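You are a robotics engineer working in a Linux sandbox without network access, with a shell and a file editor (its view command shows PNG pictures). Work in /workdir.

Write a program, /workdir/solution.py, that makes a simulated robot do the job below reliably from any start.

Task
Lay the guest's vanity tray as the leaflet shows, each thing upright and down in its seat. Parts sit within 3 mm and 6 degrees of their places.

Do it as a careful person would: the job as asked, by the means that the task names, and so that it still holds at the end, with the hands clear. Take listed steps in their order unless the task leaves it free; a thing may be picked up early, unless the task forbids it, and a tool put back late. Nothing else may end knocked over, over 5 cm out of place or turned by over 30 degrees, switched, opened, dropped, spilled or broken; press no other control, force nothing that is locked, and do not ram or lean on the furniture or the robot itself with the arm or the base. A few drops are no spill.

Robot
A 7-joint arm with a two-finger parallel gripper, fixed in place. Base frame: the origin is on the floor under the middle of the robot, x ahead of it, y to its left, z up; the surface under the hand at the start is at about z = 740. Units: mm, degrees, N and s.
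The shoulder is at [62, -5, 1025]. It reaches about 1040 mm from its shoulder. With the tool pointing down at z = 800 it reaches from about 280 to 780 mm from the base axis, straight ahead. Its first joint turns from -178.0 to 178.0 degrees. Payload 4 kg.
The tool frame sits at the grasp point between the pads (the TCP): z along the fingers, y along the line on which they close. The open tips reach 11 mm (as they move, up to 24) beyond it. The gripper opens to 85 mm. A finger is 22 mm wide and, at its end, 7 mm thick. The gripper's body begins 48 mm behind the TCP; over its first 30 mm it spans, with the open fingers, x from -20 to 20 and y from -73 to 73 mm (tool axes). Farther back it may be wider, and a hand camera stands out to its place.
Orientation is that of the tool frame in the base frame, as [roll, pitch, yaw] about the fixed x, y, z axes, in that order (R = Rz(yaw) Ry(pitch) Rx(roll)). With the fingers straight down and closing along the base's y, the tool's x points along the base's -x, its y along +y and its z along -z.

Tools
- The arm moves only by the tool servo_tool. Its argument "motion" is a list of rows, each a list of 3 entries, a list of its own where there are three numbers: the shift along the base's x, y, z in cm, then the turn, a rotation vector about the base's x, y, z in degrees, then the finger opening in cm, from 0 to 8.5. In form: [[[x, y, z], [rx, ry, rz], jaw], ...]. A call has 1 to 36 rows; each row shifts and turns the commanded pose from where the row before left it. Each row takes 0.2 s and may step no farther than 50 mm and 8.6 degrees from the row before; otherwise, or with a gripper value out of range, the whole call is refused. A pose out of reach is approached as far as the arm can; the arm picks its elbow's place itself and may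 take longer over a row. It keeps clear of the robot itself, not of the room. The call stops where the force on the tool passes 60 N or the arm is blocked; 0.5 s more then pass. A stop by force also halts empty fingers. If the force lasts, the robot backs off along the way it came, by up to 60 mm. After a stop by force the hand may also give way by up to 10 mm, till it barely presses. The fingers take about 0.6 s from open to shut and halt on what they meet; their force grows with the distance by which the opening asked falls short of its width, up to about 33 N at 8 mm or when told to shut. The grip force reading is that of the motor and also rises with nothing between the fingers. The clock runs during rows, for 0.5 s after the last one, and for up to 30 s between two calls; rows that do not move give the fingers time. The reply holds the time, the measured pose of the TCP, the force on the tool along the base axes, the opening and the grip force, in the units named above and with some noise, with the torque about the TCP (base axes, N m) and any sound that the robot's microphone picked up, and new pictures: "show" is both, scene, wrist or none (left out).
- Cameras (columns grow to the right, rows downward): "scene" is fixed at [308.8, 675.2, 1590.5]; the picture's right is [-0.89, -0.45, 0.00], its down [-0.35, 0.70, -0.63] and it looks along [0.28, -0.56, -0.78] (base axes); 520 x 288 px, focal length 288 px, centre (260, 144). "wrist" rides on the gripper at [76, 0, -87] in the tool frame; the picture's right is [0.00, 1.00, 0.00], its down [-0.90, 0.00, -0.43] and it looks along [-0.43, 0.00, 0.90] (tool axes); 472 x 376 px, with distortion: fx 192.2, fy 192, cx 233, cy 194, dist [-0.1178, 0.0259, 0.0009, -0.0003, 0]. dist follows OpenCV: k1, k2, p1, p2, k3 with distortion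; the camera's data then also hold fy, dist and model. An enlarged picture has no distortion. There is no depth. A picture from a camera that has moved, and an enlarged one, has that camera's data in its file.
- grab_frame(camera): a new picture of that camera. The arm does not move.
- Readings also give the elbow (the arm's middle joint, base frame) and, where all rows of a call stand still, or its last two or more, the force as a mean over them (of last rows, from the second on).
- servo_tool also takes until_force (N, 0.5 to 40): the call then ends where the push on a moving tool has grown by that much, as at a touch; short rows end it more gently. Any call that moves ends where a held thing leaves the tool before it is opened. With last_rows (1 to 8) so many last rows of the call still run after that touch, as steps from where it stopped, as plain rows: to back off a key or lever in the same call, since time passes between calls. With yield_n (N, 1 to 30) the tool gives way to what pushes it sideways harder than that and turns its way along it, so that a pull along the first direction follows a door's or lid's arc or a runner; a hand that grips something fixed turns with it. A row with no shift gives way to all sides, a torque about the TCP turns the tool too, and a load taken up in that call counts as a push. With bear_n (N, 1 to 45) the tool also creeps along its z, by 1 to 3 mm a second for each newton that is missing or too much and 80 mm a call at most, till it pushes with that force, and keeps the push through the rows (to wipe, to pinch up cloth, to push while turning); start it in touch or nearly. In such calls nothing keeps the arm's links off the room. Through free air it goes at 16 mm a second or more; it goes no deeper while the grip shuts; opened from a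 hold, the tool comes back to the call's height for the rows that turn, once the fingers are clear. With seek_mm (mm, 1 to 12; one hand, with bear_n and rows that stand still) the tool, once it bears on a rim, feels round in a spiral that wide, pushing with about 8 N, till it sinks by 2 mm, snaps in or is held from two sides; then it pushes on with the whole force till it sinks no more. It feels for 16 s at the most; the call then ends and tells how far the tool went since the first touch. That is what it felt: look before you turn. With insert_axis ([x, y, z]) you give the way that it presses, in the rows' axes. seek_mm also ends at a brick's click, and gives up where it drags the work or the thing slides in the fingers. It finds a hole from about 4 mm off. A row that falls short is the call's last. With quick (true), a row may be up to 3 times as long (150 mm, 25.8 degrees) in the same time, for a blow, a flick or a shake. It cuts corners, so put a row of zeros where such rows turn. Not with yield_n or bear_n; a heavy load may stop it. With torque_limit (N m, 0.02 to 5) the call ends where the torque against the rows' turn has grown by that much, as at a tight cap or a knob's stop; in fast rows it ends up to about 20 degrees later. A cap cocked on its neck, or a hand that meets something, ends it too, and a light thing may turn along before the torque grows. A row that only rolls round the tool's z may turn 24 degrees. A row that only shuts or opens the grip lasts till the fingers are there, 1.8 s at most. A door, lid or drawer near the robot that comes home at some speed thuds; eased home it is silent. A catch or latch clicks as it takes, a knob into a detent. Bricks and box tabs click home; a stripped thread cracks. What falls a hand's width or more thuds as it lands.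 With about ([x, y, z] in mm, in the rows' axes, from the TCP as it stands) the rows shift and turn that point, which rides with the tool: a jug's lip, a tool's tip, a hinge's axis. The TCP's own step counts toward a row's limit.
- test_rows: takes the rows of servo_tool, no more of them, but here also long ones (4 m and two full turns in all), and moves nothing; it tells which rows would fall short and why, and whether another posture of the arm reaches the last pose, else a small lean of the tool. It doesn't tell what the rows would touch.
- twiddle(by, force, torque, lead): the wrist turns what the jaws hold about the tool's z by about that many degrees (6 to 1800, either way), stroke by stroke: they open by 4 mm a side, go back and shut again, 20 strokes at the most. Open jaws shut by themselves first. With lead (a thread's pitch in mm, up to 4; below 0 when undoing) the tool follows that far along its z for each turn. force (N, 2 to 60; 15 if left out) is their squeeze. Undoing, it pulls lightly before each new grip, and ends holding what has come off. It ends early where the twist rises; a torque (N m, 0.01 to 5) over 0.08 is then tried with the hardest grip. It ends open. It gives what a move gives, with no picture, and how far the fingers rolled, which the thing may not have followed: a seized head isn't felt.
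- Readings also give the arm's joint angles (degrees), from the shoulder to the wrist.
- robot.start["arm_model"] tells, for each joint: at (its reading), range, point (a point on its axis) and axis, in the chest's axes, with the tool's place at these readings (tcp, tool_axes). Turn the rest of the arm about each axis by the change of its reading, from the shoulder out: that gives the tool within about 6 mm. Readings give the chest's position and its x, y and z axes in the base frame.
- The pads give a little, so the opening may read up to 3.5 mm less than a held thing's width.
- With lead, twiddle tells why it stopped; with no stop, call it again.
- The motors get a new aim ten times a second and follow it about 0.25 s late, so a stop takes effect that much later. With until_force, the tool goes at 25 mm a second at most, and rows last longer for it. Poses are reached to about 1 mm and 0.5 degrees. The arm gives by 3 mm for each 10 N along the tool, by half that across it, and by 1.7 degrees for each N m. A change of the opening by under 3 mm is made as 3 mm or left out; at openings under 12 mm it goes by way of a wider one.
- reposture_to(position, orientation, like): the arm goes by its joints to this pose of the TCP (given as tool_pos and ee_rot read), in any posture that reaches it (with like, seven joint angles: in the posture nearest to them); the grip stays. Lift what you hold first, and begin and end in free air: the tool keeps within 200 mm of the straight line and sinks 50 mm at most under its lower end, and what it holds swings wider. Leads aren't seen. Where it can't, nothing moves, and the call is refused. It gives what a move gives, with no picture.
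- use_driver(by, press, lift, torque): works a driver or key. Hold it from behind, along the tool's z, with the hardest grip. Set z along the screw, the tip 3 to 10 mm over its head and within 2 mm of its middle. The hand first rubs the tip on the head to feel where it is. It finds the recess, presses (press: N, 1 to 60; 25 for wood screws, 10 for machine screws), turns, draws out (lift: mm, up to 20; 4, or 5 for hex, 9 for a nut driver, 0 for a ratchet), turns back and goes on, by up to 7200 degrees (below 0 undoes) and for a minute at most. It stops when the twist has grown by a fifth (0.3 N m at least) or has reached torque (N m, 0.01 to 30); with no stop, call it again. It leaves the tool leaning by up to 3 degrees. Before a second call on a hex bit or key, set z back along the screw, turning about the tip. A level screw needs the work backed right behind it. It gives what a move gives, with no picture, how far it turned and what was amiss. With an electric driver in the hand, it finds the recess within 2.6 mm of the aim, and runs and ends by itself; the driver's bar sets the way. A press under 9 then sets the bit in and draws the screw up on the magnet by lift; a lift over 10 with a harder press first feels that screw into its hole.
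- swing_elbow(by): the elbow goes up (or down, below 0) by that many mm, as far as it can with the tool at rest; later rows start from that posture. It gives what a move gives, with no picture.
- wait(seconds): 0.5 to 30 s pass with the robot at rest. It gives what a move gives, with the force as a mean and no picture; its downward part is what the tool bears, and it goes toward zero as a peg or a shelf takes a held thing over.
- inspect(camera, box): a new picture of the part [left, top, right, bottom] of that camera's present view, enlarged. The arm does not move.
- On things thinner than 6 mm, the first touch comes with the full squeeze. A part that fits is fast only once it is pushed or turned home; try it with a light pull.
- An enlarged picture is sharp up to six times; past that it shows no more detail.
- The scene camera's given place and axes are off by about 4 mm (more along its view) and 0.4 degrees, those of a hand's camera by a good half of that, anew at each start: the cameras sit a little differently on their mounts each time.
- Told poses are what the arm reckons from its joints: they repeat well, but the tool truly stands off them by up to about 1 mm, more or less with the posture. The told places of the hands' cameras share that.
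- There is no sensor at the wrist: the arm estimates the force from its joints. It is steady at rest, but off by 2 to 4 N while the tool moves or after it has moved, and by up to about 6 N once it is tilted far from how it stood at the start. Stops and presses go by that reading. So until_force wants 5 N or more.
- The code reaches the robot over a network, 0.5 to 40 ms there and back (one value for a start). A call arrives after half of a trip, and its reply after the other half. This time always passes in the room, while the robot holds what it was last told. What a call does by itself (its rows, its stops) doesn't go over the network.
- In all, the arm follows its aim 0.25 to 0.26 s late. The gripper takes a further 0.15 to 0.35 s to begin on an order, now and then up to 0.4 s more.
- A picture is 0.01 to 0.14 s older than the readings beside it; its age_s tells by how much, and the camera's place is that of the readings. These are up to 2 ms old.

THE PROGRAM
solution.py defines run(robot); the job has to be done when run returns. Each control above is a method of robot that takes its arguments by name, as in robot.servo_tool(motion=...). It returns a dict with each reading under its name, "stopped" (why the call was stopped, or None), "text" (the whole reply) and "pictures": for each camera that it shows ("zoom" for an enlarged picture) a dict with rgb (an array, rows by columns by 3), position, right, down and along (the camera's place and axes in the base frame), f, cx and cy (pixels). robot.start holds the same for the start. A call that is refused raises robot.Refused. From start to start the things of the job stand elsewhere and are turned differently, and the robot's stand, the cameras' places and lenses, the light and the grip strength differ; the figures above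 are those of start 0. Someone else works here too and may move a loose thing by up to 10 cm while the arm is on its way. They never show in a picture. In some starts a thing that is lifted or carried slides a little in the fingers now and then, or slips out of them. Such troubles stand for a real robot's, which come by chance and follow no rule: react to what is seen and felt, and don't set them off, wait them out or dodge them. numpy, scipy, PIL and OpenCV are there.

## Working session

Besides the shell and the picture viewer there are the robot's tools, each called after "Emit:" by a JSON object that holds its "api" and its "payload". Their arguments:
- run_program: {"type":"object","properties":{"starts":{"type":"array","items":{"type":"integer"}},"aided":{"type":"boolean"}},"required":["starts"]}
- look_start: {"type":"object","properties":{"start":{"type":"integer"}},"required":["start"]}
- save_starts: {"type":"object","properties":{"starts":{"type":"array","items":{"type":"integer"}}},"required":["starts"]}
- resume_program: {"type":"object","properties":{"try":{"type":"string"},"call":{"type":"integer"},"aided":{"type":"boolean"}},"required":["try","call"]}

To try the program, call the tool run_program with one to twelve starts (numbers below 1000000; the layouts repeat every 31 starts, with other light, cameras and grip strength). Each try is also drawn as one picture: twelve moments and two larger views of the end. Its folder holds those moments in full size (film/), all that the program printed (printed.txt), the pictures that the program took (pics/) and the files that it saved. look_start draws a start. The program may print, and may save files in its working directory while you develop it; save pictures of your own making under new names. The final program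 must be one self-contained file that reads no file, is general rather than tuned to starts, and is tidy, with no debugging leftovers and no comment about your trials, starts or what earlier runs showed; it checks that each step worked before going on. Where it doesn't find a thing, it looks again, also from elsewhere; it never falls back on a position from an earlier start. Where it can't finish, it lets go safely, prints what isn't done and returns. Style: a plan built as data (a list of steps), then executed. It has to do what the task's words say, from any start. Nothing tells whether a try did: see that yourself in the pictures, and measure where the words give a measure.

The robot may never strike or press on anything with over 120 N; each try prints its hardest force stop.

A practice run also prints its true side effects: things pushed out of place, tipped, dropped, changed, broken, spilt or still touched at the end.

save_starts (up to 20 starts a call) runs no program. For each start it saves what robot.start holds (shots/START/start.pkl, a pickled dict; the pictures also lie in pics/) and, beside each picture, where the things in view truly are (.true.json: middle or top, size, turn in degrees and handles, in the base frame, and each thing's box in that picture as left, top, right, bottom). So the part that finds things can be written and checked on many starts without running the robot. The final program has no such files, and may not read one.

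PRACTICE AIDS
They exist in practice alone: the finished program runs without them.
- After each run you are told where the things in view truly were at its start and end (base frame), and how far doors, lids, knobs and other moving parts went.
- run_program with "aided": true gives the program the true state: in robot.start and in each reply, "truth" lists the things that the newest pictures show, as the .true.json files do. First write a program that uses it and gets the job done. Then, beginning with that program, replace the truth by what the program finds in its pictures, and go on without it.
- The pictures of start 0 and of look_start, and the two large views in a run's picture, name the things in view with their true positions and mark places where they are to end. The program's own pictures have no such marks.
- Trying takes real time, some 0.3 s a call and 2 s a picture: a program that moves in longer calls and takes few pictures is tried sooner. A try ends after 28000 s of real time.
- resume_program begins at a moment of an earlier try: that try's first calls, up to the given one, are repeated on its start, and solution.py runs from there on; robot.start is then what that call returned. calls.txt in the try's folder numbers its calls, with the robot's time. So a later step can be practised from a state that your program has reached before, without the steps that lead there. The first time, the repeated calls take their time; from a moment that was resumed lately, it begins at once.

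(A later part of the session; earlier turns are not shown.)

```bash
cd /workdir/dev; cat m4_arm.py m5_world.py
```

```text
# ---------------------------------------------------------------- moving

SHOULDER = np.array([60.0, 0.0, 1025.0])
UPPER_ARM, FOREARM, HAND_LENGTH = 420.8, 314.3, 309.5


def tool_axes(heading, lean=0.0):
    """Fingers down with the camera toward the heading, and leaning to point that way."""
    return turn(0, 0, heading) @ turn(0, -lean, 0) @ np.diag([1.0, -1.0, -1.0])


def bearing(hand):
    return np.degrees(np.arctan2(hand[1, 3], hand[0, 3] - SHOULDER[0]))


def twist(hand):
    """How far the last joint is turned at this pose, roughly."""
    x, y = hand[:3, 0], hand[:3, 1]
    return wrap(np.degrees(np.arctan2(x[1] + y[0], x[0] - y[1])) - bearing(hand))


def in_reach(hand):
    wrist = hand[:3, 3] - HAND_LENGTH * hand[:3, 2] - SHOULDER
    span = np.linalg.norm(wrist)
    if not 330 < span < 712 or np.hypot(wrist[0], wrist[1]) < 170 or abs(twist(hand)) > 140:
        return False
    dip = np.arccos((span ** 2 + FOREARM ** 2 - UPPER_ARM ** 2) / (2 * span * FOREARM))
    forearm = np.cos(dip) * unit(wrist) - np.sin(dip) * unit(UP - wrist * wrist[2] / span ** 2)
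    return forearm @ hand[:3, 2] > np.cos(np.radians(108))


def at_height(hand, z):
    """The pose above this one at height z, drawn toward the robot if that brings it into reach."""
    high = shifted(hand, (z - hand[2, 3]) * UP)
    inward = turn(0, 0, bearing(hand)) @ [-1, 0, 0]
    return next(filter(in_reach, (shifted(high, pull * inward) for pull in range(0, 41, 5))), high)


class Arm:
    def __init__(self, robot):
        self.robot = robot
        self.jaw = 85.0
        self.held = None    # the pose of what is held, in the tool frame
        self.read(robot.start)
        self.aim = self.hand

    def read(self, reply):
        self.hand = pose(reply["tool_pos"], Rotation.from_euler("xyz", reply["ee_rot"], degrees=True).as_matrix())
        self.opening, self.last_joint = reply["opening"], reply["joint angles"][-1]
        self.force = np.linalg.norm(reply["force"])
        return reply["stopped"]

    def send(self, poses, **options):
        """Commands the hand through poses; tells why it was stopped, if it was."""
        rows = [[((b - a)[:3, 3] / 10).tolist(), rotvec(b[:3, :3] @ a[:3, :3].T).tolist(), self.jaw / 10]
                for a, b in zip([self.aim] + poses, poses)]
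        for first in range(0, len(rows), 36):
            stopped = self.read(self.robot.servo_tool(motion=rows[first:first + 36], **options))
            if stopped:
                break
        # Rows count from the commanded pose, which the hand meets only to a millimetre.
        self.aim = self.hand if stopped or self.miss(poses[-1]) > 2.5 else self.way(poses[-1], self.hand)[0](0.25)
        if self.held is not None and (self.opening < self.jaw + 1.5 or "left the tool" in (stopped or "")):
            self.held = None
            raise Mishap("the part slipped out of the fingers")
        return stopped

    def way(self, start, goal):
        """A straight way as a function of the share gone, and the turn on it; it never winds the last joint up."""
        wound = twist(start) if abs(twist(start)) < 150 else self.last_joint + wrap(twist(start) - self.last_joint)
        swing = twist(goal) + bearing(goal) - wound - bearing(start)
        rest = rotvec(turn(0, 0, -swing) @ goal[:3, :3] @ start[:3, :3].T)

        def at(share):
            return pose(start[:3, 3] + share * (goal - start)[:3, 3],
                        turn(0, 0, share * swing) @ turn(*(share * rest)) @ start[:3, :3])
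        return at, abs(swing) + np.linalg.norm(rest)

    def glide(self, goal, stride=40.0, **options):
        """Moves straight to a pose with a soft start and end, by `stride` mm a row at most."""
        at, angle = self.way(self.aim, goal)
        need = max(np.linalg.norm((goal - self.aim)[:3, 3]) / stride, angle / 7.5)
        paces = [1.0]
        while sum(paces) / max(paces) < need or (len(paces) < 3 and need > 0.3):
            count = len(paces) + 1
            paces = [min(i + 1, count - i, 3) for i in range(count)]
        return self.send([at(share) for share in np.cumsum(paces) / sum(paces)], **options)

    def miss(self, goal):
        return max(np.linalg.norm((goal - self.hand)[:3, 3]), np.linalg.norm(rotvec(goal[:3, :3] @ self.hand[:3, :3].T)))

    def go(self, goal, stride=40.0, within_mm=2.0, **options):
        """Moves to a pose, and checks that it got there."""
        for _ in range(3):
            if self.glide(goal, stride, **options) or self.force > 14:
                raise Mishap("the arm met something on its way")
            if self.miss(goal) < within_mm:
                return
        if self.miss(goal) > 3:
            raise Mishap("the arm does not get where it should")

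    def rise_to(self, z, stride=25.0):
        if self.hand[2, 3] < z - 2:
            self.go(at_height(self.aim, z), stride, within_mm=3)

    def press(self, goal, force):
        """Lowers the hand to a pose and beyond till it meets that force, then eases off."""
        beyond = shifted(goal, -(1 + 0.6 * force) * UP)
        if not self.glide(beyond, 2.5, until_force=force):
            self.aim = beyond
            self.send([shifted(beyond, (self.hand - beyond)[2, 3] * UP)])

    def feel_in(self, force):
        """Feels round for the seat on whose rim the held part bears, and pushes the part in."""
        self.send([self.aim] * 4, bear_n=force, seek_mm=2.5, insert_axis=[0, 0, -1])

    def grip(self, opening):
        self.jaw = float(np.clip(opening, 0, 85))
        self.send([self.aim])


# ---------------------------------------------------------------- knowing what stands where

TRAVEL_Z = 905.0        # the empty hand clears everything on the table at this height
SURVEY = [(520, azimuth) for azimuth in (-20, 10, 40)]
WIDER_SURVEY = [(600, -35), (600, 55), (400, 55), (400, 10), (400, -35), (650, 10)]
WIDE_BOX = [63, 40, 403, 310]
FOUND = 1.2             # the merit from which a thing counts as spotted


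class World:
    """The poses of the things, and the looks that keep them up to date."""

    def __init__(self, robot, arm):
        self.robot, self.arm = robot, arm
        self.scene, self.wrist = (Camera(name, robot.start["pictures"][name]) for name in ("scene", "wrist"))
        self.mount = inverse(arm.hand) @ self.picture_of(self.wrist, self.wrist.lens).told
        self.table = None       # the table top's outline
        self.places = {}        # name: pose
        self.laid = {}          # name: pose in the tray's frame, of the parts that are in their seats
        self.vague = set()      # parts that have fallen or sit askew, and are yet to be measured
        self.spots = []         # free, level places to set a part down
        self.bumps = []         # points where a finger met something unseen

    def note(self, name, place):
        self.places[name] = place
        if name == TRAY:
            self.places.update({part: place @ local for part, local in self.laid.items()})

    def middle_of(self, name):
        return carry(self.places[name], THINGS[name].middle)

    def stands(self, name):
        """Whether a part is known to stand upright on the table or on a tray's floor."""
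        return name not in self.vague and tilt_of(self.places[name]) < 1 and self.places[name][2, 3] < TABLE_Z + 8

    def seat_of(self, step, yaw=0.0):
        return self.places[step.base] @ flat(*step.seat, yaw)

    def room(self, points, but=()):
        """How far points are from the known things and the table."""
        gap = points[:, 2] - FLOORS["slate"]
        for bump in self.bumps:
            gap = np.minimum(gap, np.linalg.norm(points - bump, axis=1) - 5)
        for name, place in self.places.items():
            local = carry(inverse(place), points)
            if name not in but and np.linalg.norm(local - THINGS[name].middle, axis=1).min() < THINGS[name].radius + 60:
                for solid in THINGS[name].solids:
                    gap = np.minimum(gap, solid.distance(local) - (20 if name == LEAFLET else 0))
        return gap

    # -------- pictures

    def picture_of(self, camera, data):
        return Picture(camera, data, self.arm.hand, self.arm.opening)

    def zoom(self, camera, box):
        return self.picture_of(camera, self.robot.inspect(camera=camera.name, box=box)["pictures"]["zoom"])

    def look_at(self, points, margin=30.0):
        """A picture from the hand that takes in these points."""
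        lens, local = self.wrist.lens, carry(inverse(self.arm.hand @ self.mount), points)
        depth = np.maximum(local[:, 2:], 30)
        pixels = np.vstack([[lens["cx"], lens["cy"]] + lens["f"] * (local[:, :2] + m) / depth for m in (-margin, margin)])
        size = np.array(lens["rgb"].shape[1::-1])
        half = size * np.clip((np.ptp(pixels, axis=0) / size).max(), 0.36, 0.74) / 2
        middle = np.clip((pixels.min(0) + pixels.max(0)) / 2, half + 20, size - half - 20)
        return self.zoom(self.wrist, [int(v) for v in (*(middle - half), *(middle + half))])

    def look_at_thing(self, name, margin=30.0):
        return self.look_at(carry(self.places[name], THINGS[name].hull), margin)

    def view_from(self, radius, azimuth):
        self.arm.rise_to(TRAVEL_Z)
        self.arm.go(pose(turn(0, 0, azimuth) @ [radius, 0, 1020], tool_axes(azimuth, 20)), 45, within_mm=10)
        return self.zoom(self.wrist, WIDE_BOX)

    def views_of(self, name, twists, margin):
        """Slanting pictures of a thing from several sides, beginning with the nearest."""
        self.arm.rise_to(TRAVEL_Z)
        middle, pictures = self.middle_of(name), []
        outward = turn(0, 0, bearing(pose(middle)))
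        for turned in sorted(twists, reverse=bool(twist(self.arm.hand) > 0)):
            for lean in range(0, 51, 5):
                axes = outward @ turn(0, -lean, 0) @ tool_axes(turned)
                back, lens = -axes @ self.mount[:3, 2], axes @ self.mount[:3, 3]
                hand = pose(middle + back * (TRAVEL_Z + lens[2] - middle[2]) / back[2] - lens, axes)
                if in_reach(hand) and self.room(carry(hand, hand_points(85)[0])).min() > 15:
                    self.arm.go(hand, within_mm=10)
                    pictures.append(self.look_at_thing(name, margin))
                    break
        if len(pictures) < 2:
            raise Mishap(f"the {name} cannot be viewed from two sides")
        return pictures

    # -------- searching

    def spot_all(self, pictures, names, fallen=False, allowed=None):
        """Finds things in pictures, the surest first, so that no two take the same place."""
        def best(name):
            found = [pair for picture in pictures for pair in spot(
                picture, name, self.places, allowed or (lambda points: within(self.table, points, 8)), fallen)]
            return max(found, key=lambda pair: pair[0], default=(0.0, None))

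        first = {name: best(name) for name in names}
        for name in sorted(first, key=lambda name: -first[name][0]):
            merit, place = first[name]
            if merit > FOUND and any(np.linalg.norm((place - other)[:2, 3]) < 50 for other in self.places.values()):
                merit, place = best(name)
            if merit > FOUND:
                self.note(name, place)

    def search(self, pictures, names, fallen):
        """Looks for things in the pictures, and from elsewhere for those that do not show."""
        self.spot_all(pictures, names, fallen)
        for view in WIDER_SURVEY:
            missing = [name for name in names if name not in self.places]
            if missing:
                self.spot_all([self.view_from(*view)], missing, fallen)

    def survey(self):
        """Finds the table, the leaflet, the tray and the parts, and learns how the hand's camera sits."""
        self.places = {}
        picture = self.picture_of(self.scene, self.scene.lens)
        self.table = table_outline(picture)
        self.spot_all([picture], [LEAFLET])
        pictures = [self.view_from(*view) for view in SURVEY]
        self.search(pictures, [TRAY] + [step.part for step in PLAN], False)
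        if TRAY not in self.places:
            raise Mishap("the tray does not show")
        self.spots = free_spots(pictures)
        self.note(TRAY, calibrate(self.views_of(TRAY, (-80, 0, 80), 15), self.places[TRAY], self.places))

    def take_stock(self):
        """After a mishap, finds out anew where everything is."""
        pictures = [self.view_from(*view) for view in SURVEY]
        if TRAY not in self.places or not any(self.measure(picture, TRAY, 5) for picture in pictures):
            for name in [TRAY, *self.laid]:
                self.places.pop(name, None)
            self.search(pictures, [TRAY], False)
            if TRAY not in self.places:
                raise Mishap("the tray does not show")
        self.spots = free_spots(pictures)
        for name in set(self.places) - {TRAY, LEAFLET} - set(self.laid) - self.vague:
            nearest = min(pictures, key=lambda p: np.linalg.norm(p.project(self.middle_of(name)) - p.centre))
            if not self.measure(nearest, name, 4):
                del self.places[name]
        self.review([step for step in PLAN if step.part in self.laid or step.part not in self.places])
        missing = [step.part for step in PLAN if step.part not in self.places]
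        self.search(pictures, missing, True)
        self.vague.update(missing)

    # -------- measuring

    def measure(self, picture, name, spread):
        """Measures a thing at rest near its known place; tells whether it is there."""
        round_one = not THINGS[name].period and tilt_of(self.places[name]) < 10
        turned = 0 if round_one else min(spread, 50 * spread / THINGS[name].radius)
        fit = fit_edges([picture], name, self.places[name], (spread, spread, 0, 0, 0, turned), self.places)
        match = colour_match(picture, name, fit.pose, self.places)
        there = fit.quality > (0.45 if match is None or match > 0.15 else 0.7)
        if there:
            self.note(name, fit.pose)
        return there

    def floor_under(self, picture, name):
        """The height of what a part stands on, told by the colour round its foot."""
        place = self.places[name]
        ring = carry(place, Solid.ring(np.add(THINGS[name].solids[0].outline, 5), 3)[0])
        pixels = picture.project(ring[~picture.hidden(ring, self.places)])
        columns, rows = np.round(pixels[picture.inside(pixels)]).astype(int).T
        odds = {colour: picture.odds(colour)[rows, columns].sum() for colour in FLOORS}
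        odds["slate"] *= 2
        return FLOORS[max(odds, key=odds.get)] if max(odds.values()) > 3 else place[2, 3]

    def sight(self, name, spread):
        """Looks at a part again, and follows it if it has been moved."""
        picture = self.look_at_thing(name)
        if not self.measure(picture, name, spread):
            before, stood = self.middle_of(name), self.stands(name)
            del self.places[name]
            picture = self.zoom(self.wrist, WIDE_BOX)
            self.spot_all([picture], [name], not stood, lambda points: np.linalg.norm(points - before, axis=-1) < 140)
            if name not in self.places:
                raise Mishap(f"the {name} is gone from its place")
        if self.stands(name):
            lift = self.floor_under(picture, name) - self.places[name][2, 3]
            if abs(lift) > 0.3:
                self.places[name] = shifted(self.places[name], lift * UP)
                self.measure(picture, name, 3)

    def trace(self, name):
        """Measures, from all sides, a part that may lie any way."""
        thing, before = THINGS[name], self.middle_of(name)
        pictures = self.views_of(name, (-125, -45, 45, 125), 60)
        guesses = [self.places[name]] + [place for picture in pictures for _, place in spot(
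            picture, name, self.places, lambda points: np.linalg.norm(points - before, axis=-1) < thing.radius + 25, True)[:3]]
        fit = fit_any_way(pictures, name, guesses, self.places)
        if fit.quality < 0.5:
            del self.places[name]
            raise Mishap(f"the {name} cannot be made out")
        place = tidied(name, fit.pose)
        floor = min(FLOORS.values(), key=lambda z: abs(z - place[2, 3]))
        if tilt_of(place) < 3 and abs(floor - place[2, 3]) < 2.5:
            place = thing.resting(*carry(place, thing.middle)[:2], floor, turn(0, 0, yaw_of(place)))
        self.places[name] = place
        self.vague.discard(name)

    def review(self, steps):
        """Views the tray from two sides, and keeps as laid only those of these parts that are down in their seats."""
        pictures = self.views_of(TRAY, (-80, 80), 25)
        fits = [fit_edges([picture], TRAY, self.places[TRAY], (3, 3, 0.7, 0.15, 0.15, 1), self.places) for picture in pictures]
        if min(fit.quality for fit in fits) < 0.4:
            raise Mishap("the tray is gone from its place")
        tray = np.mean([fit.pose for fit in fits], 0)
        self.note(TRAY, flat(*tray[:2, 3], TABLE_Z, yaw_of(tray)))
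        for picture, fit in zip(pictures, fits):
            picture.told = self.places[TRAY] @ inverse(fit.pose) @ picture.told
        for step in steps:
            covered = any(other.base == step.part and other.part in self.laid for other in PLAN)
            if not covered and not self.seated(pictures, step):
                self.laid.pop(step.part, None)
                self.vague.add(step.part)

    def seated(self, pictures, step):
        """Notes a part as laid if the pictures show it in its seat, and not rather above it."""
        name, thing = step.part, THINGS[step.part]
        if step.base != TRAY and step.base not in self.laid:
            return False
        seat, turned = self.seat_of(step), 1 if thing.period else 0
        snug = fit_edges(pictures, name, seat, (step.play / 2, step.play / 2, 0, 0, 0, turned), self.places)
        free = fit_edges(pictures, name, shifted(seat, 3 * UP), (3, 3, 4, 4, 4, 2 * turned), self.places)
        matches = [colour_match(picture, name, snug.pose, self.places) for picture in pictures]
        if max((match for match in matches if match is not None), default=1) < 0 or max(snug.quality, free.quality) < 0.5:
            self.places.pop(name, None)
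            return False
        raised = carry(free.pose - seat, thing.middle)[2] > 2.5 and free.score > snug.score + 0.1
        self.places[name] = free.pose if raised or snug.quality < 0.5 else snug.pose
        return self.accept(step)

    def accept(self, step):
        """Notes a part as laid if its measured pose is that of its seat."""
        if step.base != TRAY and step.base not in self.laid:
            return False
        seat, thing = self.seat_of(step), THINGS[step.part]
        off = inverse(seat) @ self.places[step.part]
        x, y, z = carry(off, thing.middle) - thing.middle
        if np.hypot(x, y) > 2.6 or z > 2.2 or tilt_of(off) > 5 or (thing.period and abs(wrap(yaw_of(off), thing.period)) > 5):
            return False
        self.places[step.part] = seat @ flat(*np.clip([x, y], -step.play, step.play), 0, yaw_of(off))
        self.laid[step.part] = inverse(self.places[TRAY]) @ self.places[step.part]
        self.vague.discard(step.part)
        return True
```

```bash
cd /workdir/dev; cat m6_job.py hooks.py
```

```text
# ---------------------------------------------------------------- choosing a grasp

@dataclass
class Grasp:
    grip: np.ndarray    # the hand's pose in the part's frame
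    width: float        # the part's width between the fingers
    opening: float      # the opening on the way down
    target: np.ndarray  # the part's pose when it is let go


def seat_grip(step, heading, lean):
    """The hand's pose in the frame of a part that is to go into its seat."""
    axes = tool_axes(heading, lean)
    back = min((THINGS[step.part].height - step.tips) / 2, 15)
    height = step.tips + 11 * abs(axes[2, 0]) - back * axes[2, 2]
    return pose(height * UP - (tip_reach(step.width) - back) * axes[:, 2], axes)


def crowding(world, hand, opening, but):
    """The cost of bringing the hand straight down to a pose."""
    if not in_reach(hand) or not in_reach(at_height(hand, TRAVEL_Z)):
        return np.inf
    points, margins = hand_points(opening)
    points = carry(hand, points)
    gap = (world.room(np.vstack([points + rise * UP for rise in (0, 15, 35, 60)]), but) - np.tile(margins, 4)).min()
    return max(6 - gap, 0) + 20 * max(-gap, 0) + abs(twist(hand)) / 60 + max(abs(twist(hand)) - 100, 0) / 10


def best_opening(world, hand, width, but):
    """The cost of taking a part with the hand at this pose, and the opening for it."""
    return min((crowding(world, hand, min(width + extra, 85), but) + (24 - extra) / 5, min(width + extra, 85))
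               for extra in (24, 12))


def grasp_for_seat(world, step):
    """The grasp with the most room at both ends, the least lean and the best view of the seat; None if none will do."""
    thing, place = THINGS[step.part], world.places[step.part]
    headings = (step.across - 90, step.across + 90) if thing.period else range(0, 360, 15)
    seat = world.seat_of(step)
    foot = carry(seat, Solid.ring(thing.solids[0].outline, 8)[0] + (step.depth + 1) * UP)
    screens = {name: p for name, p in world.places.items() if name not in (step.part, step.base)}
    options = []
    for lean in (0, 5, 10, 15, 20, 25, 30, 35, -10, -20):
        takes, puts = [], []
        for heading in headings:
            grip = seat_grip(step, heading, lean)
            takes.append((*best_opening(world, place @ grip, step.width, [step.part]), heading))
            hidden = hidden_from((seat @ grip @ world.mount)[:3, 3], foot, screens).mean()
            puts.append((crowding(world, seat @ grip, step.width + 8, [step.part, step.base]) + 15 * hidden, heading))
        (take_cost, opening, heading), (put_cost, put_heading) = min(takes), min(puts)
        options.append((take_cost + put_cost + abs(lean) / 3,
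                        Grasp(seat_grip(step, heading, lean), step.width, opening, world.seat_of(step, put_heading - heading))))
    cost, grasp = min(options, key=lambda pair: pair[0])
    return grasp if cost < 60 else None


def resting_place(world, name, grip, width, tilts):
    """The cost and the pose of the best free spot for a part in this grip; `tilts` gives each tilt its cost."""
    thing, options = THINGS[name], [(np.inf, None)]
    source = (world.places[name] if name in world.places else world.arm.hand)[:3, 3]
    lean = np.degrees(np.arctan2(grip[2, 0], -grip[2, 2]))
    for x, y, z in world.spots:
        distance = np.hypot(x - source[0], y - source[1]) / 100 + abs(np.hypot(x, y) - 560) / 30
        for tilt, penalty in tilts.items():
            for turned in range(-135, 136, 45) if abs(wrap(lean + tilt)) <= 75 else ():
                axes = tool_axes(bearing(flat(x, y, z)) + turned, lean + tilt) @ grip[:3, :3].T
                target = thing.resting(x, y, z, axes)
                cost = penalty + distance + abs(wrap(lean + tilt)) / 10 + 5 * unit(target[:2, 3]) @ axes[:2, 2]
                if cost < options[-1][0] and world.room(carry(target, thing.hull) + 15 * UP, [name]).min() > 10:
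                    cost += crowding(world, target @ grip, min(width + 12, 85), [name])
                    if cost < options[-1][0]:
                        options.append((cost, target))
    return options[-1]


def grips_round(thing, headings):
    """Grips on a part from all sides: for each side, the width, the cost of each tilt at release, and the grips by depth."""
    for solid, heading, lean in product(thing.solids[-2:], headings, range(-180, 180, 15)):
        centre, axes = (solid.z0 + solid.z1) / 2 * UP, tool_axes(heading, lean)
        along, across = np.broadcast_to(solid.outline, 2)[::1 if heading % 180 == 0 else -1]
        tipping = np.degrees(np.arctan2(along, centre[2]))
        tilts = {0: 0, 90: 45, -90: 45, **{tilt: 10 + abs(tilt) / 2 for tilt in (-45, -30, -15, 15, 30, 45) if abs(tilt) < 0.65 * tipping}}
        if across < 41:
            yield 2 * across, tilts, {back: pose(centre - (tip_reach(2 * across) - back) * axes[:, 2], axes) for back in (14, 9, 5, 2, -5)}


def grasp_for_table(world, name):
    """A grasp that takes a part from wherever it lies to a free spot, upright or a step nearer to that."""
    thing, place = THINGS[name], world.places[name]
    takes = []
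    for width, tilts, grips in grips_round(thing, range(0, 360, 90 if thing.period or tilt_of(place) > 10 else 30)):
        for back, grip in grips.items():
            _, slope, steepness = (place @ grip)[2, :3]
            if steepness < -0.45 and abs(slope) < 0.65:
                cost, opening = best_opening(world, place @ grip, width, [])
                cost += crowding(world, place @ grip, width, [name]) + (14 - back) + 10 * (1 + steepness) + 150 / width
                takes.append((cost, opening, grip, width, tilts))
    options = [(160, None)]
    for take_cost, opening, grip, width, tilts in sorted(takes, key=lambda take: take[0]):
        if take_cost < options[-1][0]:
            cost, target = resting_place(world, name, grip, width, tilts)
            if take_cost + cost < options[-1][0]:
                options.append((take_cost + cost, Grasp(grip, width, opening, target)))
    if options[-1][1] is None:
        raise Mishap(f"there is no room to take the {name}")
    return options[-1][1]


# ---------------------------------------------------------------- the job

THIN = 10.0     # a part thinner than this shows the camera only its edge, and hides how it slides in the fingers


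class Job:
    def __init__(self, robot):
        self.arm = Arm(robot)
        self.world = World(robot, self.arm)
        self.part = None    # the part that was taken last

    def approach(self, name, grasp):
        """Brings the open fingers down round a part, looking again on the way; tells whether it stayed in its place."""
        arm, world, planned = self.arm, self.world, self.world.places[name]
        hand = planned @ grasp.grip
        tips = carry(hand, hand_points(grasp.opening)[0])[:, 2].min()
        clear = carry(planned, THINGS[name].hull)[:, 2].max() - tips + 8
        arm.rise_to(TRAVEL_Z)
        arm.jaw = grasp.opening
        for rise in (max(TRAVEL_Z - hand[2, 3], clear), clear):
            hand = world.places[name] @ grasp.grip
            arm.go(at_height(hand, hand[2, 3] + rise))
            before = world.middle_of(name)
            world.sight(name, 5)
            change = inverse(planned) @ world.places[name]
            if np.linalg.norm(change[:3, 3]) > 14 or np.linalg.norm(rotvec(change[:3, :3])) > 12:
                return False
        if np.linalg.norm(world.middle_of(name) - before) > 3:
            return False
        hand = world.places[name] @ grasp.grip
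        if arm.miss(shifted(hand, clear * UP)) > 2.5:
            arm.go(shifted(hand, clear * UP), 10)
        if arm.glide(hand, 5, until_force=8) and arm.miss(hand) > 3:
            world.bumps += list(carry(arm.hand, hand_points(arm.opening)[0][:18]))
            world.vague.add(name)
            raise Mishap(f"the fingers met something on the way to the {name}")
        return True

    def take(self, name, grasp):
        """Closes the fingers, which centre and square the part, and checks that they hold it."""
        arm, world = self.arm, self.world
        arm.grip(grasp.width - 10)
        if not -4.5 < arm.opening - grasp.width < 2.5:
            world.vague.add(name)
            raise Mishap(f"the fingers did not close on the {name}")
        off = inverse(world.places.pop(name) @ grasp.grip) @ arm.hand
        self.part, arm.held = name, inverse(grasp.grip @ pose(off[:3, 3] * [1, 0, 1], turn(0, rotvec(off[:3, :3])[1], 0)))
        world.bumps = []

    def carry_over(self, goal, least):
        """Carries the held part to at least so far above a pose of the hand, and no higher than it must."""
        arm = self.arm
        points = np.vstack([carry(arm.held, THINGS[self.part].hull), hand_points(arm.opening)[0]])
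        for z in np.arange(max(arm.hand[2, 3] + 25, goal[2, 3] + least), 1000, 8):
            start, end = at_height(arm.aim, z), at_height(goal, z)
            at = arm.way(start, end)[0]
            if all(self.world.room(carry(at(share), points)).min() > 18 for share in np.linspace(0, 1, 40)):
                break
        arm.go(start, 15)
        arm.go(end, 28)

    def let_go(self):
        """Opens the fingers and draws them up clear of the part."""
        arm = self.arm
        place, arm.held = arm.hand @ arm.held, None
        self.world.places[self.part] = place
        arm.grip(arm.opening + 10)
        if arm.opening > arm.jaw + 2:
            arm.grip(arm.opening + 10)
        tips = carry(arm.hand, hand_points(arm.opening)[0])[:, 2].min()
        arm.rise_to(arm.hand[2, 3] + carry(place, THINGS[self.part].hull)[:, 2].max() - tips + 15, 12)
        arm.jaw = 85.0

    def set_down(self, target):
        """Sets the held part down on a free spot."""
        arm = self.arm
        goal = target @ inverse(arm.held)
        try:
            self.carry_over(goal, 25)
            arm.go(shifted(goal, 15 * UP), 12, until_force=10)
        except Mishap:
            self.world.spots = [spot for spot in self.world.spots if np.linalg.norm((spot - target[:3, 3])[:2]) > 60]
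            raise
        arm.press(goal, 6)
        self.let_go()
        if tilt_of(target) < 1:
            self.world.places[self.part] = target
        else:
            self.world.vague.add(self.part)

    def free_hand(self):
        """Gets rid of what the fingers hold without dropping it, and lifts the hand."""
        arm = self.arm
        if arm.held is not None:
            grip = inverse(arm.held)
            target = resting_place(self.world, self.part, grip, arm.opening, {0: 0, 90: 45, -90: 45})[1]
            if target is None:
                arm.glide(shifted(arm.aim, (TABLE_Z - arm.aim[2, 3]) * UP), 5, until_force=8)
                self.let_go()
                self.world.vague.add(self.part)
            else:
                self.set_down(target)
        elif arm.hand[2, 3] < TRAVEL_Z - 20:
            arm.grip(max(arm.opening + 10, arm.jaw))
        arm.rise_to(TRAVEL_Z)
        arm.jaw = 85.0

    def measure_held(self, picture, taken):
        """Measures how the part sits in the fingers: as it was taken, slid down, or slid and turned."""
        name, hand = self.part, self.arm.hand
        spreads = {(1.2, 0.6, 0.6, 0, 0, 0.3): 0, (3, 0.6, 6, 0, 0, 0.3): 0.03, (5, 1, 7, 1, 10, 1): 0.18}
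        if self.arm.opening < THIN:
            spreads = {(0, 0.6, 0, 0, 0, 0.5): 0}
        fits = [(fit_edges([picture], name, hand @ taken, spread, self.world.places, hand), doubt) for spread, doubt in spreads.items()]
        fit = max(fits, key=lambda pair: pair[0].score - pair[1])[0]
        if fit.quality < 0.4:
            raise Mishap(f"the {name} does not show in the fingers")
        self.arm.held = inverse(hand) @ fit.pose

    def aim(self, step, taken):
        """Measures the held part and the tray in one picture; gives the hand's pose that seats the part."""
        arm, world, thing = self.arm, self.world, THINGS[step.part]
        picture = world.look_at(np.vstack([carry(arm.hand @ arm.held, thing.hull), carry(world.seat_of(step), thing.hull)]), 40)
        self.measure_held(picture, taken)
        world.places[step.part] = arm.hand @ arm.held
        there = world.measure(picture, TRAY, 2) or world.measure(picture, TRAY, 6)
        yaw = yaw_of(inverse(world.seat_of(step)) @ world.places.pop(step.part))
        if not there:
            raise Mishap("the tray is gone from its place")
        return world.seat_of(step, np.round(yaw / thing.period) * thing.period if thing.period else yaw) @ inverse(arm.held)

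    def line_up(self, step, taken):
        """Hovers just over the seat till the held part is in line with it; gives the hand's pose that seats the part."""
        arm, goal = self.arm, self.aim(step, taken)
        for _ in range(3):
            arm.glide(shifted(goal, (step.depth + (10 if step.width < THIN else 5)) * UP), 5, until_force=10)
            goal = self.aim(step, taken)
            if arm.miss(shifted(goal, (arm.hand - goal)[2, 3] * UP)) < 1.2:
                break
        return goal

    def put(self, step, grasp):
        """Brings the held part over its seat, lines it up, and lowers it till it is down."""
        arm, taken = self.arm, self.arm.held
        self.carry_over(grasp.target @ inverse(taken), step.depth + 14)
        for attempt in range(4):
            goal = self.line_up(step, taken)
            tips = carry(goal, hand_points(arm.opening)[0][:18])
            spare = min((rise for rise in np.arange(0, 9, 0.5) if self.world.room(tips + rise * UP).min() > 1), default=9)
            if spare:
                arm.glide(shifted(goal, spare * UP), 2.5, until_force=8)
            else:
                arm.press(goal, 8)
            if (arm.hand - goal)[2, 3] > spare + 2:
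                goal = self.aim(step, taken)
            short = (arm.hand - goal)[2, 3] - spare
            if step.push > 10 and short < step.depth - 3:
                arm.press(shifted(arm.aim, -short * UP), step.push)
            elif short > 2:
                arm.feel_in(step.push)
            if (arm.hand - goal)[2, 3] - spare < (step.depth - 3 if step.width < THIN or attempt == 3 else 2.2):
                return
            arm.rise_to(goal[2, 3] + step.depth + 8, 5)
        raise Mishap(f"the {step.part} does not go into its seat")

    def lay(self, step):
        """Works on a step: stands its part up or brings it nearer if need be, seats it, and checks."""
        world, name = self.world, step.part
        for _ in range(8):
            if name not in world.places:
                raise Mishap(f"the {name} does not show")
            if name in world.vague:
                world.trace(name)
                if world.accept(step):
                    return
            direct = grasp_for_seat(world, step) if world.stands(name) else None
            grasp = direct or grasp_for_table(world, name)
            if not self.approach(name, grasp):
                continue
            self.take(name, grasp)
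            if not direct:
                self.set_down(grasp.target)
                continue
            self.put(step, grasp)
            self.let_go()
            world.laid[name] = inverse(world.places[TRAY]) @ world.places[name]
            world.review([step])
            if name in world.laid:
                return
        raise Mishap(f"the {name} could not be seated")


def run(robot):
    job = Job(robot)
    world, failures, shaken = job.world, dict.fromkeys([TRAY] + [step.part for step in PLAN], 0), False
    surveyed = checked = False
    while failures[TRAY] < 4:
        subject = TRAY
        try:
            if shaken:
                job.free_hand()
            if not surveyed:
                world.survey()
            elif shaken:
                world.take_stock()
            surveyed, shaken = True, False
            steps = [step for step in PLAN if step.part not in world.laid and failures[step.part] < 6
                     and (step.base == TRAY or step.base in world.laid)]
            if steps:
                subject, checked = steps[0].part, False
                job.lay(steps[0])
            elif not checked:
                world.review([step for step in PLAN if step.part in world.laid])
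                checked = True
            else:
                break
        except (Mishap, robot.Refused) as mishap:
            print(f"Trouble: {mishap}.")
            failures[subject] += 1
            shaken = True
    job.free_hand()
    undone = [step.part for step in PLAN if step.part not in world.laid]
    print(f"Not laid: {', '.join(undone)}." if undone else "The tray is laid.")


# ======== development hooks
import pickle as _pk, time as _tm
_LOG = []; _F = open('dbg.txt', 'w'); _ST = {'t': 0, 'truth': {}, 'n': 0, 'job': None}
def _p(*a):
    print(*a, file=_F); _F.flush()
def _r(v, n=1): return np.round(np.asarray(v, float), n).tolist()
def _ps(p): return f"{_r(p[:3,3])} yaw {yaw_of(p):.1f} tilt {tilt_of(p):.1f}"
def _truth(r):
    j = _ST['job']
    for t in r.get('truth') or []:
        n = t['name']; o = _ST['truth'].get(n); held = j is not None and j.arm.held is not None and j.part == n
        if o and (np.abs(np.subtract(o['centre'], t['centre'])).max() > 1.5 or abs(o['tilt'] - t['tilt']) > 1):
            small = np.abs(np.subtract(o['centre'], t['centre'])).max() < 8 and t['tilt'] < 3
            _p('      TRUTH' if held or small else '      MOVED', n, t['centre'], 'yaw', t['yaw'], 'tilt', t['tilt'], t['foot_top_z'], 'was', o['centre'])
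        _ST['truth'][n] = t
        if held and np.linalg.norm(np.subtract(t['centre'], _ST['hand'][:3, 3])) < 45:
            c = carry(inverse(_ST['hand']), t['centre']); o = _ST.get('inhand')
            if o is not None and o[0] == n and np.linalg.norm(c - o[1]) > 2.2: _p('      SLID', n, _r(c - o[1]), 'tilt', t['tilt'], 'was', o[2])
            _ST['inhand'] = (n, c, t['tilt'])
    if j is not None and j.arm.held is None: _ST['inhand'] = None
class _Rob:
    def __init__(s, r): s.r = r; s.start = r.start; s.Refused = r.Refused; _truth(r.start)
    def __getattr__(s, k):
        def f(**kw):
            r = getattr(s.r, k)(**kw); _ST['n'] += 1
            if 'tool_pos' in r:
                m = kw.get('motion'); _ST['hand'] = pose(r['tool_pos'], Rotation.from_euler('xyz', r['ee_rot'], degrees=True).as_matrix())
                _p(f"  #{_ST['n']} t={r['t']:.0f}", len(m) if m else k, *[f'{a[:5]}={b}' for a, b in kw.items() if a != 'motion'], _r(r['tool_pos']), _r(r['ee_rot']), 'F', _r(r['force']), 'op', r['opening'], (r['stopped'] or '')[:17], r.get('sound') or '')
                if r['stopped'] and 'as much as was asked' not in r['stopped']: _p('      STOP', r['stopped'])
            else:
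                _p(f"  #{_ST['n']} pic", len(_LOG))
                j = _ST['job']; a = j.arm; w = j.world
                _LOG.append(dict(pic=list(r['pictures'].values())[0], cam=kw['camera'], hand=a.hand, opening=a.opening, truth=r.get('truth'), places=dict(w.places), laid=dict(w.laid), held=a.held, part=j.part, offset=w.wrist.offset, tint=w.wrist.tint, fits=[], n=_ST['n'], stack=list(_ST['stack']), spots=list(w.spots), table=w.table))
            _truth(r)
            return r
        return f
_fit0 = fit_edges
def fit_edges(pictures, name, guess, spread, others, frame=None):
    f = _fit0(pictures, name, guess, spread, others, frame)
    if not _ST.get('quiet'):
        d = inverse(guess) @ f.pose
        _p(f"      fit {name} {tuple(round(float(s),1) if s%1 else int(s) for s in spread)} q={f.quality:.2f}/{f.score:.2f} {_ps(f.pose)} by {_r((f.pose-guess)[:3,3])}")
        for v in _LOG[::-1]:
            if any(v['pic']['rgb'] is p.rgb for p in pictures):
                v['fits'].append((name, f.pose, f.quality, guess, tuple(spread), dict(others), frame))
    return f
_spot0 = spot
def spot(picture, name, *a, **k):
    _ST['quiet'] = 1; r = _spot0(picture, name, *a, **k); _ST['quiet'] = 0
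    if r and r[0][0] > 0.9: _p(f"      spot {name} {r[0][0]:.2f} {_ps(r[0][1])}")
    return r
_ST['stack'] = []
def _wrapped(f, name):
    def g(*a, **k):
        _p(name, *[x.part if isinstance(x, Step) else x for x in a if isinstance(x, (Step, str))])
        _ST['stack'].append(name)
        try: r = f(*a, **k)
        except Mishap as m:
            if not getattr(m, 'seen', 0): _p('MISHAP', name, m); m.seen = 1
            raise
        finally: _ST['stack'].pop()
        if isinstance(r, (bool, np.bool_)) and not r: _p('   NOTE', name, 'false', *[x.part if isinstance(x, Step) else x for x in a if isinstance(x, (Step, str))])
        if name.startswith('grasp'): _p('   NOTE no grasp' if r is None else f"   {'NOTE' if name[-1]=='e' else '->'} lean {np.degrees(np.arctan2(r.grip[2,0],-r.grip[2,2])):.0f} opening {r.opening} target {_ps(r.target)}")
        return r
    return g
for _c, _ns in ((World, ('survey', 'take_stock', 'trace', 'review', 'seated')), (Job, ('approach', 'take', 'put', 'let_go', 'lay', 'set_down', 'free_hand'))):
    for _n in _ns: setattr(_c, _n, _wrapped(getattr(_c, _n), _n))
grasp_for_seat = _wrapped(grasp_for_seat, 'grasp_for_seat'); grasp_for_table = _wrapped(grasp_for_table, 'grasp_for_table')
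_init0 = Job.__init__
def _init(self, robot): _init0(self, robot); _ST['job'] = self
Job.__init__ = _init
_run0 = run
def run(robot):
    t = _tm.process_time()
    try: _run0(_Rob(robot))
    finally:
        _p('END cpu', round(_tm.process_time() - t, 1))
        for v in _LOG:
            v['pic'] = dict(v['pic']); v['pic']['rgb'] = cv2.imencode('.png', v['pic']['rgb'])[1]
        _pk.dump(_LOG, open('log.pkl', 'wb'))
```

```bash
cd /workdir/dev; cat lib.py show.py t_end.py t_rev.py; cat ../ev.sh ../seg.sh ../slips.sh
```

```text
import glob,pickle,time
for _f in ('m0_head','m1_geo','m2_things','m3_vision','m4_arm','m5_world','m6_job'):
    exec(compile(open(f'/workdir/dev/{_f}.py').read(),f'/workdir/dev/{_f}.py','exec'))
def draw(pic,items,others={},k=2):
    im=cv2.resize(pic.rgb[:,:,::-1],None,fx=k,fy=k,interpolation=cv2.INTER_CUBIC)
    for n,p in items:
        P,uv,nn=pic.edges(n,p,{a:b for a,b in others.items() if a!=n})
        if len(P)==0: continue
        o,s=pic.ridges(uv,nn,4,3); ok=(s*np.exp(-.5*(o/.8)**2)).max(1)>.2
        for a,g in zip(uv,ok): cv2.circle(im,tuple(np.round((a+.5)*k-.5).astype(int)),1 if k>1 else 0,(0,255,0) if g else (0,0,255),-1)
    return im
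def grid(ims,cols,out):
    h=max(i.shape[0] for i in ims); w=max(i.shape[1] for i in ims); M=np.zeros((h*((len(ims)+cols-1)//cols),w*cols,3),np.uint8)
    for k,i in enumerate(ims): M[k//cols*h:k//cols*h+i.shape[0],k%cols*w:k%cols*w+i.shape[1]]=i
    cv2.imwrite('/workdir/v/'+out,M)
def load6(f):
    L=pickle.load(open(f,'rb')); T={t['name']:t for v in L for t in v['truth']}
    cams={'scene':Camera('scene',L[0]['pic']),'wrist':Camera('wrist',L[1]['pic'])}
    P=[(v['tag'],Picture(cams[v['cam']],v['pic'],pose(v['p'],v['R']),v['opening'])) for v in L]
    return P,{n:flat(*t['centre'][:2],t['foot_top_z'][0],t['yaw']) for n,t in T.items()}

def loadrun(d):
    L=pickle.load(open(f'/workdir/runs/{d}/log.pkl','rb')); P=[]
    for v in L:
        v['pic']['rgb']=cv2.imdecode(v['pic']['rgb'],1)
        c=Camera(v['cam'],v['pic'])
        if v['cam']=='wrist': c.offset=v['offset']; c.tint=v['tint']
        v['P']=Picture(c,v['pic'],v['hand'],v['opening'])
        v['T']={t['name']:t for t in v['truth'] or []}
    return L
from lib import *
import sys
# show.py k cols run:idx,idx ...   (r: raw)
k=float(sys.argv[1]); ims=[]
for a in sys.argv[3:]:
  run_,idx=a.split(':'); L=loadrun(run_)
  for i in idx.split(','):
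    raw=i.endswith('r'); v=L[int(i.rstrip('r'))]; best={}
    for f in v['fits']:
        if f[0] not in best or f[2]>best[f[0]][2]+.04: best[f[0]]=f
    oth=dict(v['places']); oth.update({n:f[1] for n,f in best.items()})
    im=draw(v['P'],[] if raw else [(n,f[1]) for n,f in best.items()],oth,k=k)
    cv2.putText(im,run_[4:]+':'+i,(5,22),0,.7,(255,255,255),2); ims.append(im)
grid(ims,int(sys.argv[2]),'a.png')
from lib import *
import sys,os,re
# true end poses against the seats, from the last truth of each logged run
for d in sorted(glob.glob('/workdir/runs/'+sys.argv[1]+'*')):
    L=pickle.load(open(d+'/log.pkl','rb')); T={t['name']:t for v in L for t in v['truth'] or []}
    t=open(d+'/dbg.txt').read(); tr=flat(*T[TRAY]['centre'][:2],740,T[TRAY]['yaw']); P={TRAY:tr}; out=[]
    for s in PLAN:
        P[s.part]=P[s.base]@flat(*s.seat); e=carry(inverse(P[s.part]),T[s.part]['centre'])-THINGS[s.part].middle
        out.append('%.1f/%.0f%s'%(np.hypot(*e[:2]),e[2],'' if T[s.part]['tilt']<2 else '!%d'%T[s.part]['tilt']))
    print(os.path.basename(d),' '.join(out),'seeks',t.count('seek_'),'takes',t.count('\ntake '),t.split('\n')[-2])
from lib import *
import sys
# t_rev.py run:part:k ...  crops of review views with the snug fit
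ims=[]
for a in sys.argv[1:]:
    r,name,k=a.split(':'); L=loadrun(r); name=[n for n in THINGS if name in n][0]
    vs=[v for v in L if 'review' in v['stack'] and any(f[0]==name for f in v['fits'])][2*int(k):2*int(k)+2]
    tray=np.mean([v['fits'][0][1] for v in vs],0); tray=flat(*tray[:2,3],740,yaw_of(tray))
    for v in vs:
        p=v['P']; p.told=tray@inverse(v['fits'][0][1])@p.told
        f=[f for f in v['fits'] if f[0]==name][0]
        im=draw(p,[(name,f[1])],f[5],k=2); c=(p.project(carry(f[1],THINGS[name].middle))*2).astype(int)
        im=cv2.copyMakeBorder(im,300,300,300,300,0); h=150
        ims.append(im[c[1]+300-h:c[1]+300+h,c[0]+300-h:c[0]+300+h]); print(v['T'].get(name,{}).get('centre'),np.round(carry(f[1],THINGS[name].middle),1),round(f[2],2))
grid(ims,4,'a.png')
for d in /workdir/runs/$1*; do echo "== $(basename $d)"; grep -h -e MOVED -e SLID -e STOP -e MISHAP -e NOTE $d/dbg.txt | cut -c1-150 | head -${2:-14}; done
# seg.sh run "start pattern" nlines
grep -v KEYS /workdir/runs/$1/dbg.txt | grep -m${4:-1} -A$3 "$2" | cut -c1-190
for d in /workdir/runs/$1*; do grep -B5 -A7 "MISHAP.*slipped" $d/dbg.txt | grep -e "^  #.*op" -e ^take -e ^put -e MOVED -e MISHAP | grep -B${2:-2} -A${3:-1} MISHAP | grep -v MISHAP | sed "s/^/$(basename $d) /" | cut -c1-140; done
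```

```bash
cd /workdir; bash seg.sh 013_start19 "^lay guest soap" 110 | cut -c1-170
```

```text
lay guest soap
grasp_for_seat guest soap
   -> lean 20 opening 66 target [701.9, 179.7, 750.0] yaw 83.1 tilt 0.0
approach guest soap
  #54 t=115 16 [690.1, 458.6, 905.0] [179.9, -19.8, 8.5] F [0.9, -1.2, -0.8] op 66.1  
  #55 pic 19
      fit guest soap (5, 5, 0, 0, 0, 5) q=1.00/0.91 [695.7, 453.4, 743.9] yaw 98.9 tilt 0.0 by [-2.7, -9.4, 0.0]
  #56 t=116 4 [691.0, 452.6, 803.4] [-179.9, -20.1, 9.0] F [-1.3, -0.4, 1.1] op 66.1  
  #57 pic 20
      fit guest soap (5, 5, 0, 0, 0, 5) q=1.00/0.87 [696.4, 452.7, 743.9] yaw 98.8 tilt 0.0 by [0.7, -0.7, 0.0]
  #58 t=118 7 until=8 [691.5, 452.1, 782.9] [-179.9, -20.0, 9.0] F [-0.6, -0.3, -0.5] op 66.1  
take guest soap
  #59 t=120 1 [691.4, 452.3, 783.0] [-179.9, -19.9, 8.5] F [-0.6, 0.6, -0.2] op 41.9  
put guest soap
  #60 t=121 6 [691.3, 452.0, 838.0] [-179.9, -20.0, 8.5] F [-0.3, -0.1, -0.9] op 32.0 stopped in row 6: 
      STOP stopped in row 6: the held thing left the tool; the commanded pose is now the measured one
      TRUTH guest soap [696.0, 450.0, 760.0] yaw -79.0 tilt 0 [744.0, 776.0] was [697.0, 453.0, 760.0]
MISHAP put the part slipped out of the fingers
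free_hand
  #61 t=122 1 [691.3, 452.0, 838.2] [-179.9, -20.0, 8.5] F [-0.3, 0.2, -0.8] op 41.9  
  #62 t=124 4 [690.7, 452.5, 904.9] [-179.9, -20.0, 8.5] F [0.4, -0.6, -0.4] op 41.9  
take_stock
  #63 t=128 17 [488.7, -178.1, 1020.8] [-179.9, -20.2, -19.8] F [1.5, 0.8, -0.1] op 85.1  
  #64 pic 21
  #65 t=130 8 [512.1, 90.5, 1020.4] [180.0, -20.1, 10.0] F [0.7, -1.5, -0.6] op 85.1  
  #66 pic 22
  #67 t=132 8 [398.1, 334.6, 1020.5] [179.6, -19.9, 40.2] F [0.8, -0.6, 1.4] op 85.1  
  #68 pic 23
      fit vanity tray (5, 5, 0, 0, 0, 1.7) q=0.90/0.71 [644.3, 136.7, 740.0] yaw -96.9 tilt 0.0 by [-1.3, 0.8, 0.0]
      fit lotion miniature (4, 4, 0, 0, 0, 0) q=0.75/0.53 [642.8, -125.5, 744.4] yaw 0.0 tilt 0.0 by [-2.7, -1.3, 0.0]
      fit jar stopper (4, 4, 0, 0, 0, 0) q=0.93/0.55 [616.3, -216.1, 743.0] yaw 0.0 tilt 0.0 by [-2.8, -1.8, 0.0]
      fit rinsing cup (4, 4, 0, 0, 0, 0) q=0.91/0.73 [724.8, -146.5, 745.0] yaw 0.0 tilt 0.0 by [-4.2, -2.3, 0.0]
      fit cotton jar (4, 4, 0, 0, 0, 0) q=0.90/0.65 [702.2, -237.8, 744.0] yaw 0.0 tilt 0.0 by [-3.7, -1.5, 0.0]
      fit pumice stone (4, 4, 0, 0, 0, 4) q=1.00/0.77 [561.8, -141.4, 738.2] yaw 75.6 tilt 0.0 by [-2.6, -2.4, 0.0]
review
  #69 t=137 19 [659.0, 100.9, 905.0] [179.9, -0.1, -67.0] F [1.7, -0.1, 1.5] op 85.1  
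  #70 pic 24
  #71 t=143 24 [643.3, 175.7, 905.0] [179.8, 0.1, 93.1] F [-0.7, -1.3, 0.6] op 85.1  
  #72 pic 25
      fit vanity tray (3, 3, 0.7, 0.1, 0.1, 1) q=0.90/0.64 [646.0, 135.9, 740.2] yaw -96.9 tilt 0.0 by [1.7, -0.8, 0.2]
      fit vanity tray (3, 3, 0.7, 0.1, 0.1, 1) q=0.89/0.65 [645.9, 136.1, 740.2] yaw -96.9 tilt 0.0 by [1.6, -0.6, 0.2]
seated divider strip
      fit divider strip (0.4, 0.4, 0, 0, 0, 1) q=0.93/0.58 [638.7, 136.7, 746.0] yaw -97.1 tilt 0.0 by [-0.2, -0.2, 0.0]
      fit divider strip (3, 3, 4, 4, 4, 2) q=0.93/0.61 [638.6, 135.4, 747.5] yaw -97.1 tilt 0.6 by [-0.4, -1.5, -1.5]
seated soap rest
      fit soap rest (0.4, 0.4, 0, 0, 0, 1) q=0.89/0.60 [702.2, 179.9, 746.0] yaw -96.8 tilt 0.0 by [-0.3, 0.3, 0.0]
      fit soap rest (3, 3, 4, 4, 4, 2) q=0.87/0.64 [701.9, 180.1, 746.8] yaw -96.8 tilt 0.6 by [-0.6, 0.6, -2.2]
seated guest soap
      fit guest soap (1.4, 1.4, 0, 0, 0, 1) q=0.60/0.36 [696.6, 180.0, 750.0] yaw -97.2 tilt 0.0 by [-5.6, 0.2, 0.0]
      fit guest soap (3, 3, 4, 4, 4, 2) q=0.67/0.47 [696.6, 181.0, 751.2] yaw -97.1 tilt 2.2 by [-5.6, 1.2, -1.8]
   NOTE seated false guest soap
lay guest soap
trace guest soap
  #73 t=146 9 [672.6, 201.0, 904.7] [-180.0, -0.3, 140.7] F [1.7, -0.4, 1.5] op 85.1  
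  #74 pic 26
  #75 t=149 13 [713.3, 207.5, 905.2] [-179.8, 0.0, 60.7] F [0.3, -0.2, 0.0] op 85.1  
  #76 pic 27
  #77 t=153 15 [723.8, 163.5, 905.4] [-179.9, 0.3, -29.5] F [1.2, -0.3, -1.2] op 85.1  
  #78 pic 28
  #79 t=156 13 [685.1, 150.6, 905.4] [-179.7, 0.1, -109.3] F [1.3, -0.9, -1.0] op 85.1  
  #80 pic 29
      fit guest soap (5, 5, 6, 10, 10, 10) q=0.52/0.33 [702.3, 181.5, 753.8] yaw -97.0 tilt 6.2 by [5.6, 1.5, 3.8]
      fit guest soap (2, 2, 2, 3, 3, 3) q=0.45/0.31 [704.2, 181.4, 757.4] yaw -96.2 tilt 1.3 by [1.9, -0.1, 3.6]
MISHAP trace the guest soap cannot be made out
free_hand
take_stock
  #81 t=160 17 [488.9, -178.1, 1020.7] [179.9, -20.3, -19.8] F [0.1, -0.7, 0.4] op 85.1  
  #82 pic 30
  #83 t=163 8 [511.9, 89.7, 1019.7] [179.9, -20.1, 9.8] F [1.1, 0.5, 1.3] op 85.1  
  #84 pic 31
  #85 t=165 8 [397.6, 335.0, 1020.2] [179.8, -20.1, 40.0] F [1.5, -1.1, -1.0] op 85.1  
  #86 pic 32
      fit vanity tray (5, 5, 0, 0, 0, 1.7) q=0.89/0.71 [644.6, 137.2, 740.0] yaw -96.9 tilt 0.0 by [-1.3, 1.2, 0.0]
      fit lotion miniature (4, 4, 0, 0, 0, 0) q=0.76/0.55 [642.9, -125.1, 744.4] yaw 0.0 tilt 0.0 by [0.1, 0.4, 0.0]
      fit jar stopper (4, 4, 0, 0, 0, 0) q=0.94/0.54 [616.5, -215.8, 743.0] yaw 0.0 tilt 0.0 by [0.2, 0.3, 0.0]
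      fit rinsing cup (4, 4, 0, 0, 0, 0) q=0.96/0.76 [725.1, -146.1, 745.0] yaw 0.0 tilt 0.0 by [0.3, 0.4, 0.0]
      fit cotton jar (4, 4, 0, 0, 0, 0) q=0.89/0.64 [702.5, -237.4, 744.0] yaw 0.0 tilt 0.0 by [0.3, 0.4, 0.0]
      fit pumice stone (4, 4, 0, 0, 0, 4) q=1.00/0.80 [561.9, -140.9, 738.2] yaw 75.3 tilt 0.0 by [0.1, 0.4, 0.0]
review
  #87 t=170 19 [660.3, 101.3, 904.5] [179.9, 0.3, -66.9] F [1.7, -0.9, 0.6] op 85.1  
  #88 pic 33
  #89 t=175 24 [644.3, 176.3, 904.8] [179.9, 0.1, 93.3] F [0.7, -0.9, -0.7] op 85.1  
  #90 pic 34
      fit vanity tray (3, 3, 0.7, 0.1, 0.1, 1) q=0.91/0.65 [645.4, 135.7, 739.8] yaw -96.9 tilt 0.0 by [0.8, -1.5, -0.2]
      fit vanity tray (3, 3, 0.7, 0.1, 0.1, 1) q=0.87/0.64 [645.6, 136.1, 740.1] yaw -96.9 tilt 0.0 by [1.0, -1.2, 0.1]
seated divider strip
      fit divider strip (0.4, 0.4, 0, 0, 0, 1) q=0.93/0.58 [638.3, 136.5, 746.0] yaw -97.1 tilt 0.0 by [-0.3, -0.2, 0.0]
      fit divider strip (3, 3, 4, 4, 4, 2) q=0.94/0.62 [638.1, 135.0, 747.5] yaw -97.1 tilt 0.6 by [-0.5, -1.7, -1.5]
seated soap rest
      fit soap rest (0.4, 0.4, 0, 0, 0, 1) q=0.90/0.61 [701.7, 179.8, 746.0] yaw -96.8 tilt 0.0 by [-0.4, 0.3, 0.0]
      fit soap rest (3, 3, 4, 4, 4, 2) q=0.88/0.64 [701.4, 180.0, 746.7] yaw -96.8 tilt 0.6 by [-0.7, 0.5, -2.3]
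seated guest soap
      fit guest soap (1.4, 1.4, 0, 0, 0, 1) q=0.65/0.38 [696.3, 180.0, 750.0] yaw -97.1 tilt 0.0 by [-5.4, 0.3, 0.0]
      fit guest soap (3, 3, 4, 4, 4, 2) q=0.63/0.49 [696.5, 180.5, 751.2] yaw -96.9 tilt 0.8 by [-5.3, 0.7, -1.8]
   NOTE seated false guest soap
lay guest soap
trace guest soap
  #91 t=178 9 [673.2, 201.2, 904.9] [-180.0, 0.1, 141.0] F [1.7, 0.5, 0.8] op 85.1  
  #92 pic 35
  #93 t=182 13 [712.5, 207.2, 904.3] [-179.6, 0.1, 60.6] F [0.8, -1.1, -0.8] op 85.1  
  #94 pic 36
  #95 t=185 15 [724.4, 164.1, 905.0] [-179.8, 0.1, -29.2] F [-0.8, -0.4, -0.5] op 85.1  
  #96 pic 37
  #97 t=188 13 [685.0, 151.0, 904.8] [-180.0, 0.0, -109.4] F [0.5, -1.1, 0.8] op 85.1  
  #98 pic 38
      fit guest soap (5, 5, 6, 10, 10, 10) q=0.48/0.37 [704.0, 180.2, 757.6] yaw -96.7 tilt 2.7 by [7.7, 0.2, 7.6]
      fit guest soap (2, 2, 2, 3, 3, 3) q=0.48/0.37 [704.0, 180.2, 757.6] yaw -96.7 tilt 2.8 by [0.0, -0.0, 0.0]
MISHAP trace the guest soap cannot be made out
free_hand
take_stock
  #99 t=193 17 [489.1, -176.8, 1020.4] [179.8, -19.9, -20.1] F [1.7, 0.2, 0.6] op 85.1  
```

```bash
cd /workdir/dev; python3 show.py 1 2 013_start19:24,25,23r,26
```

```text
(no output)
```

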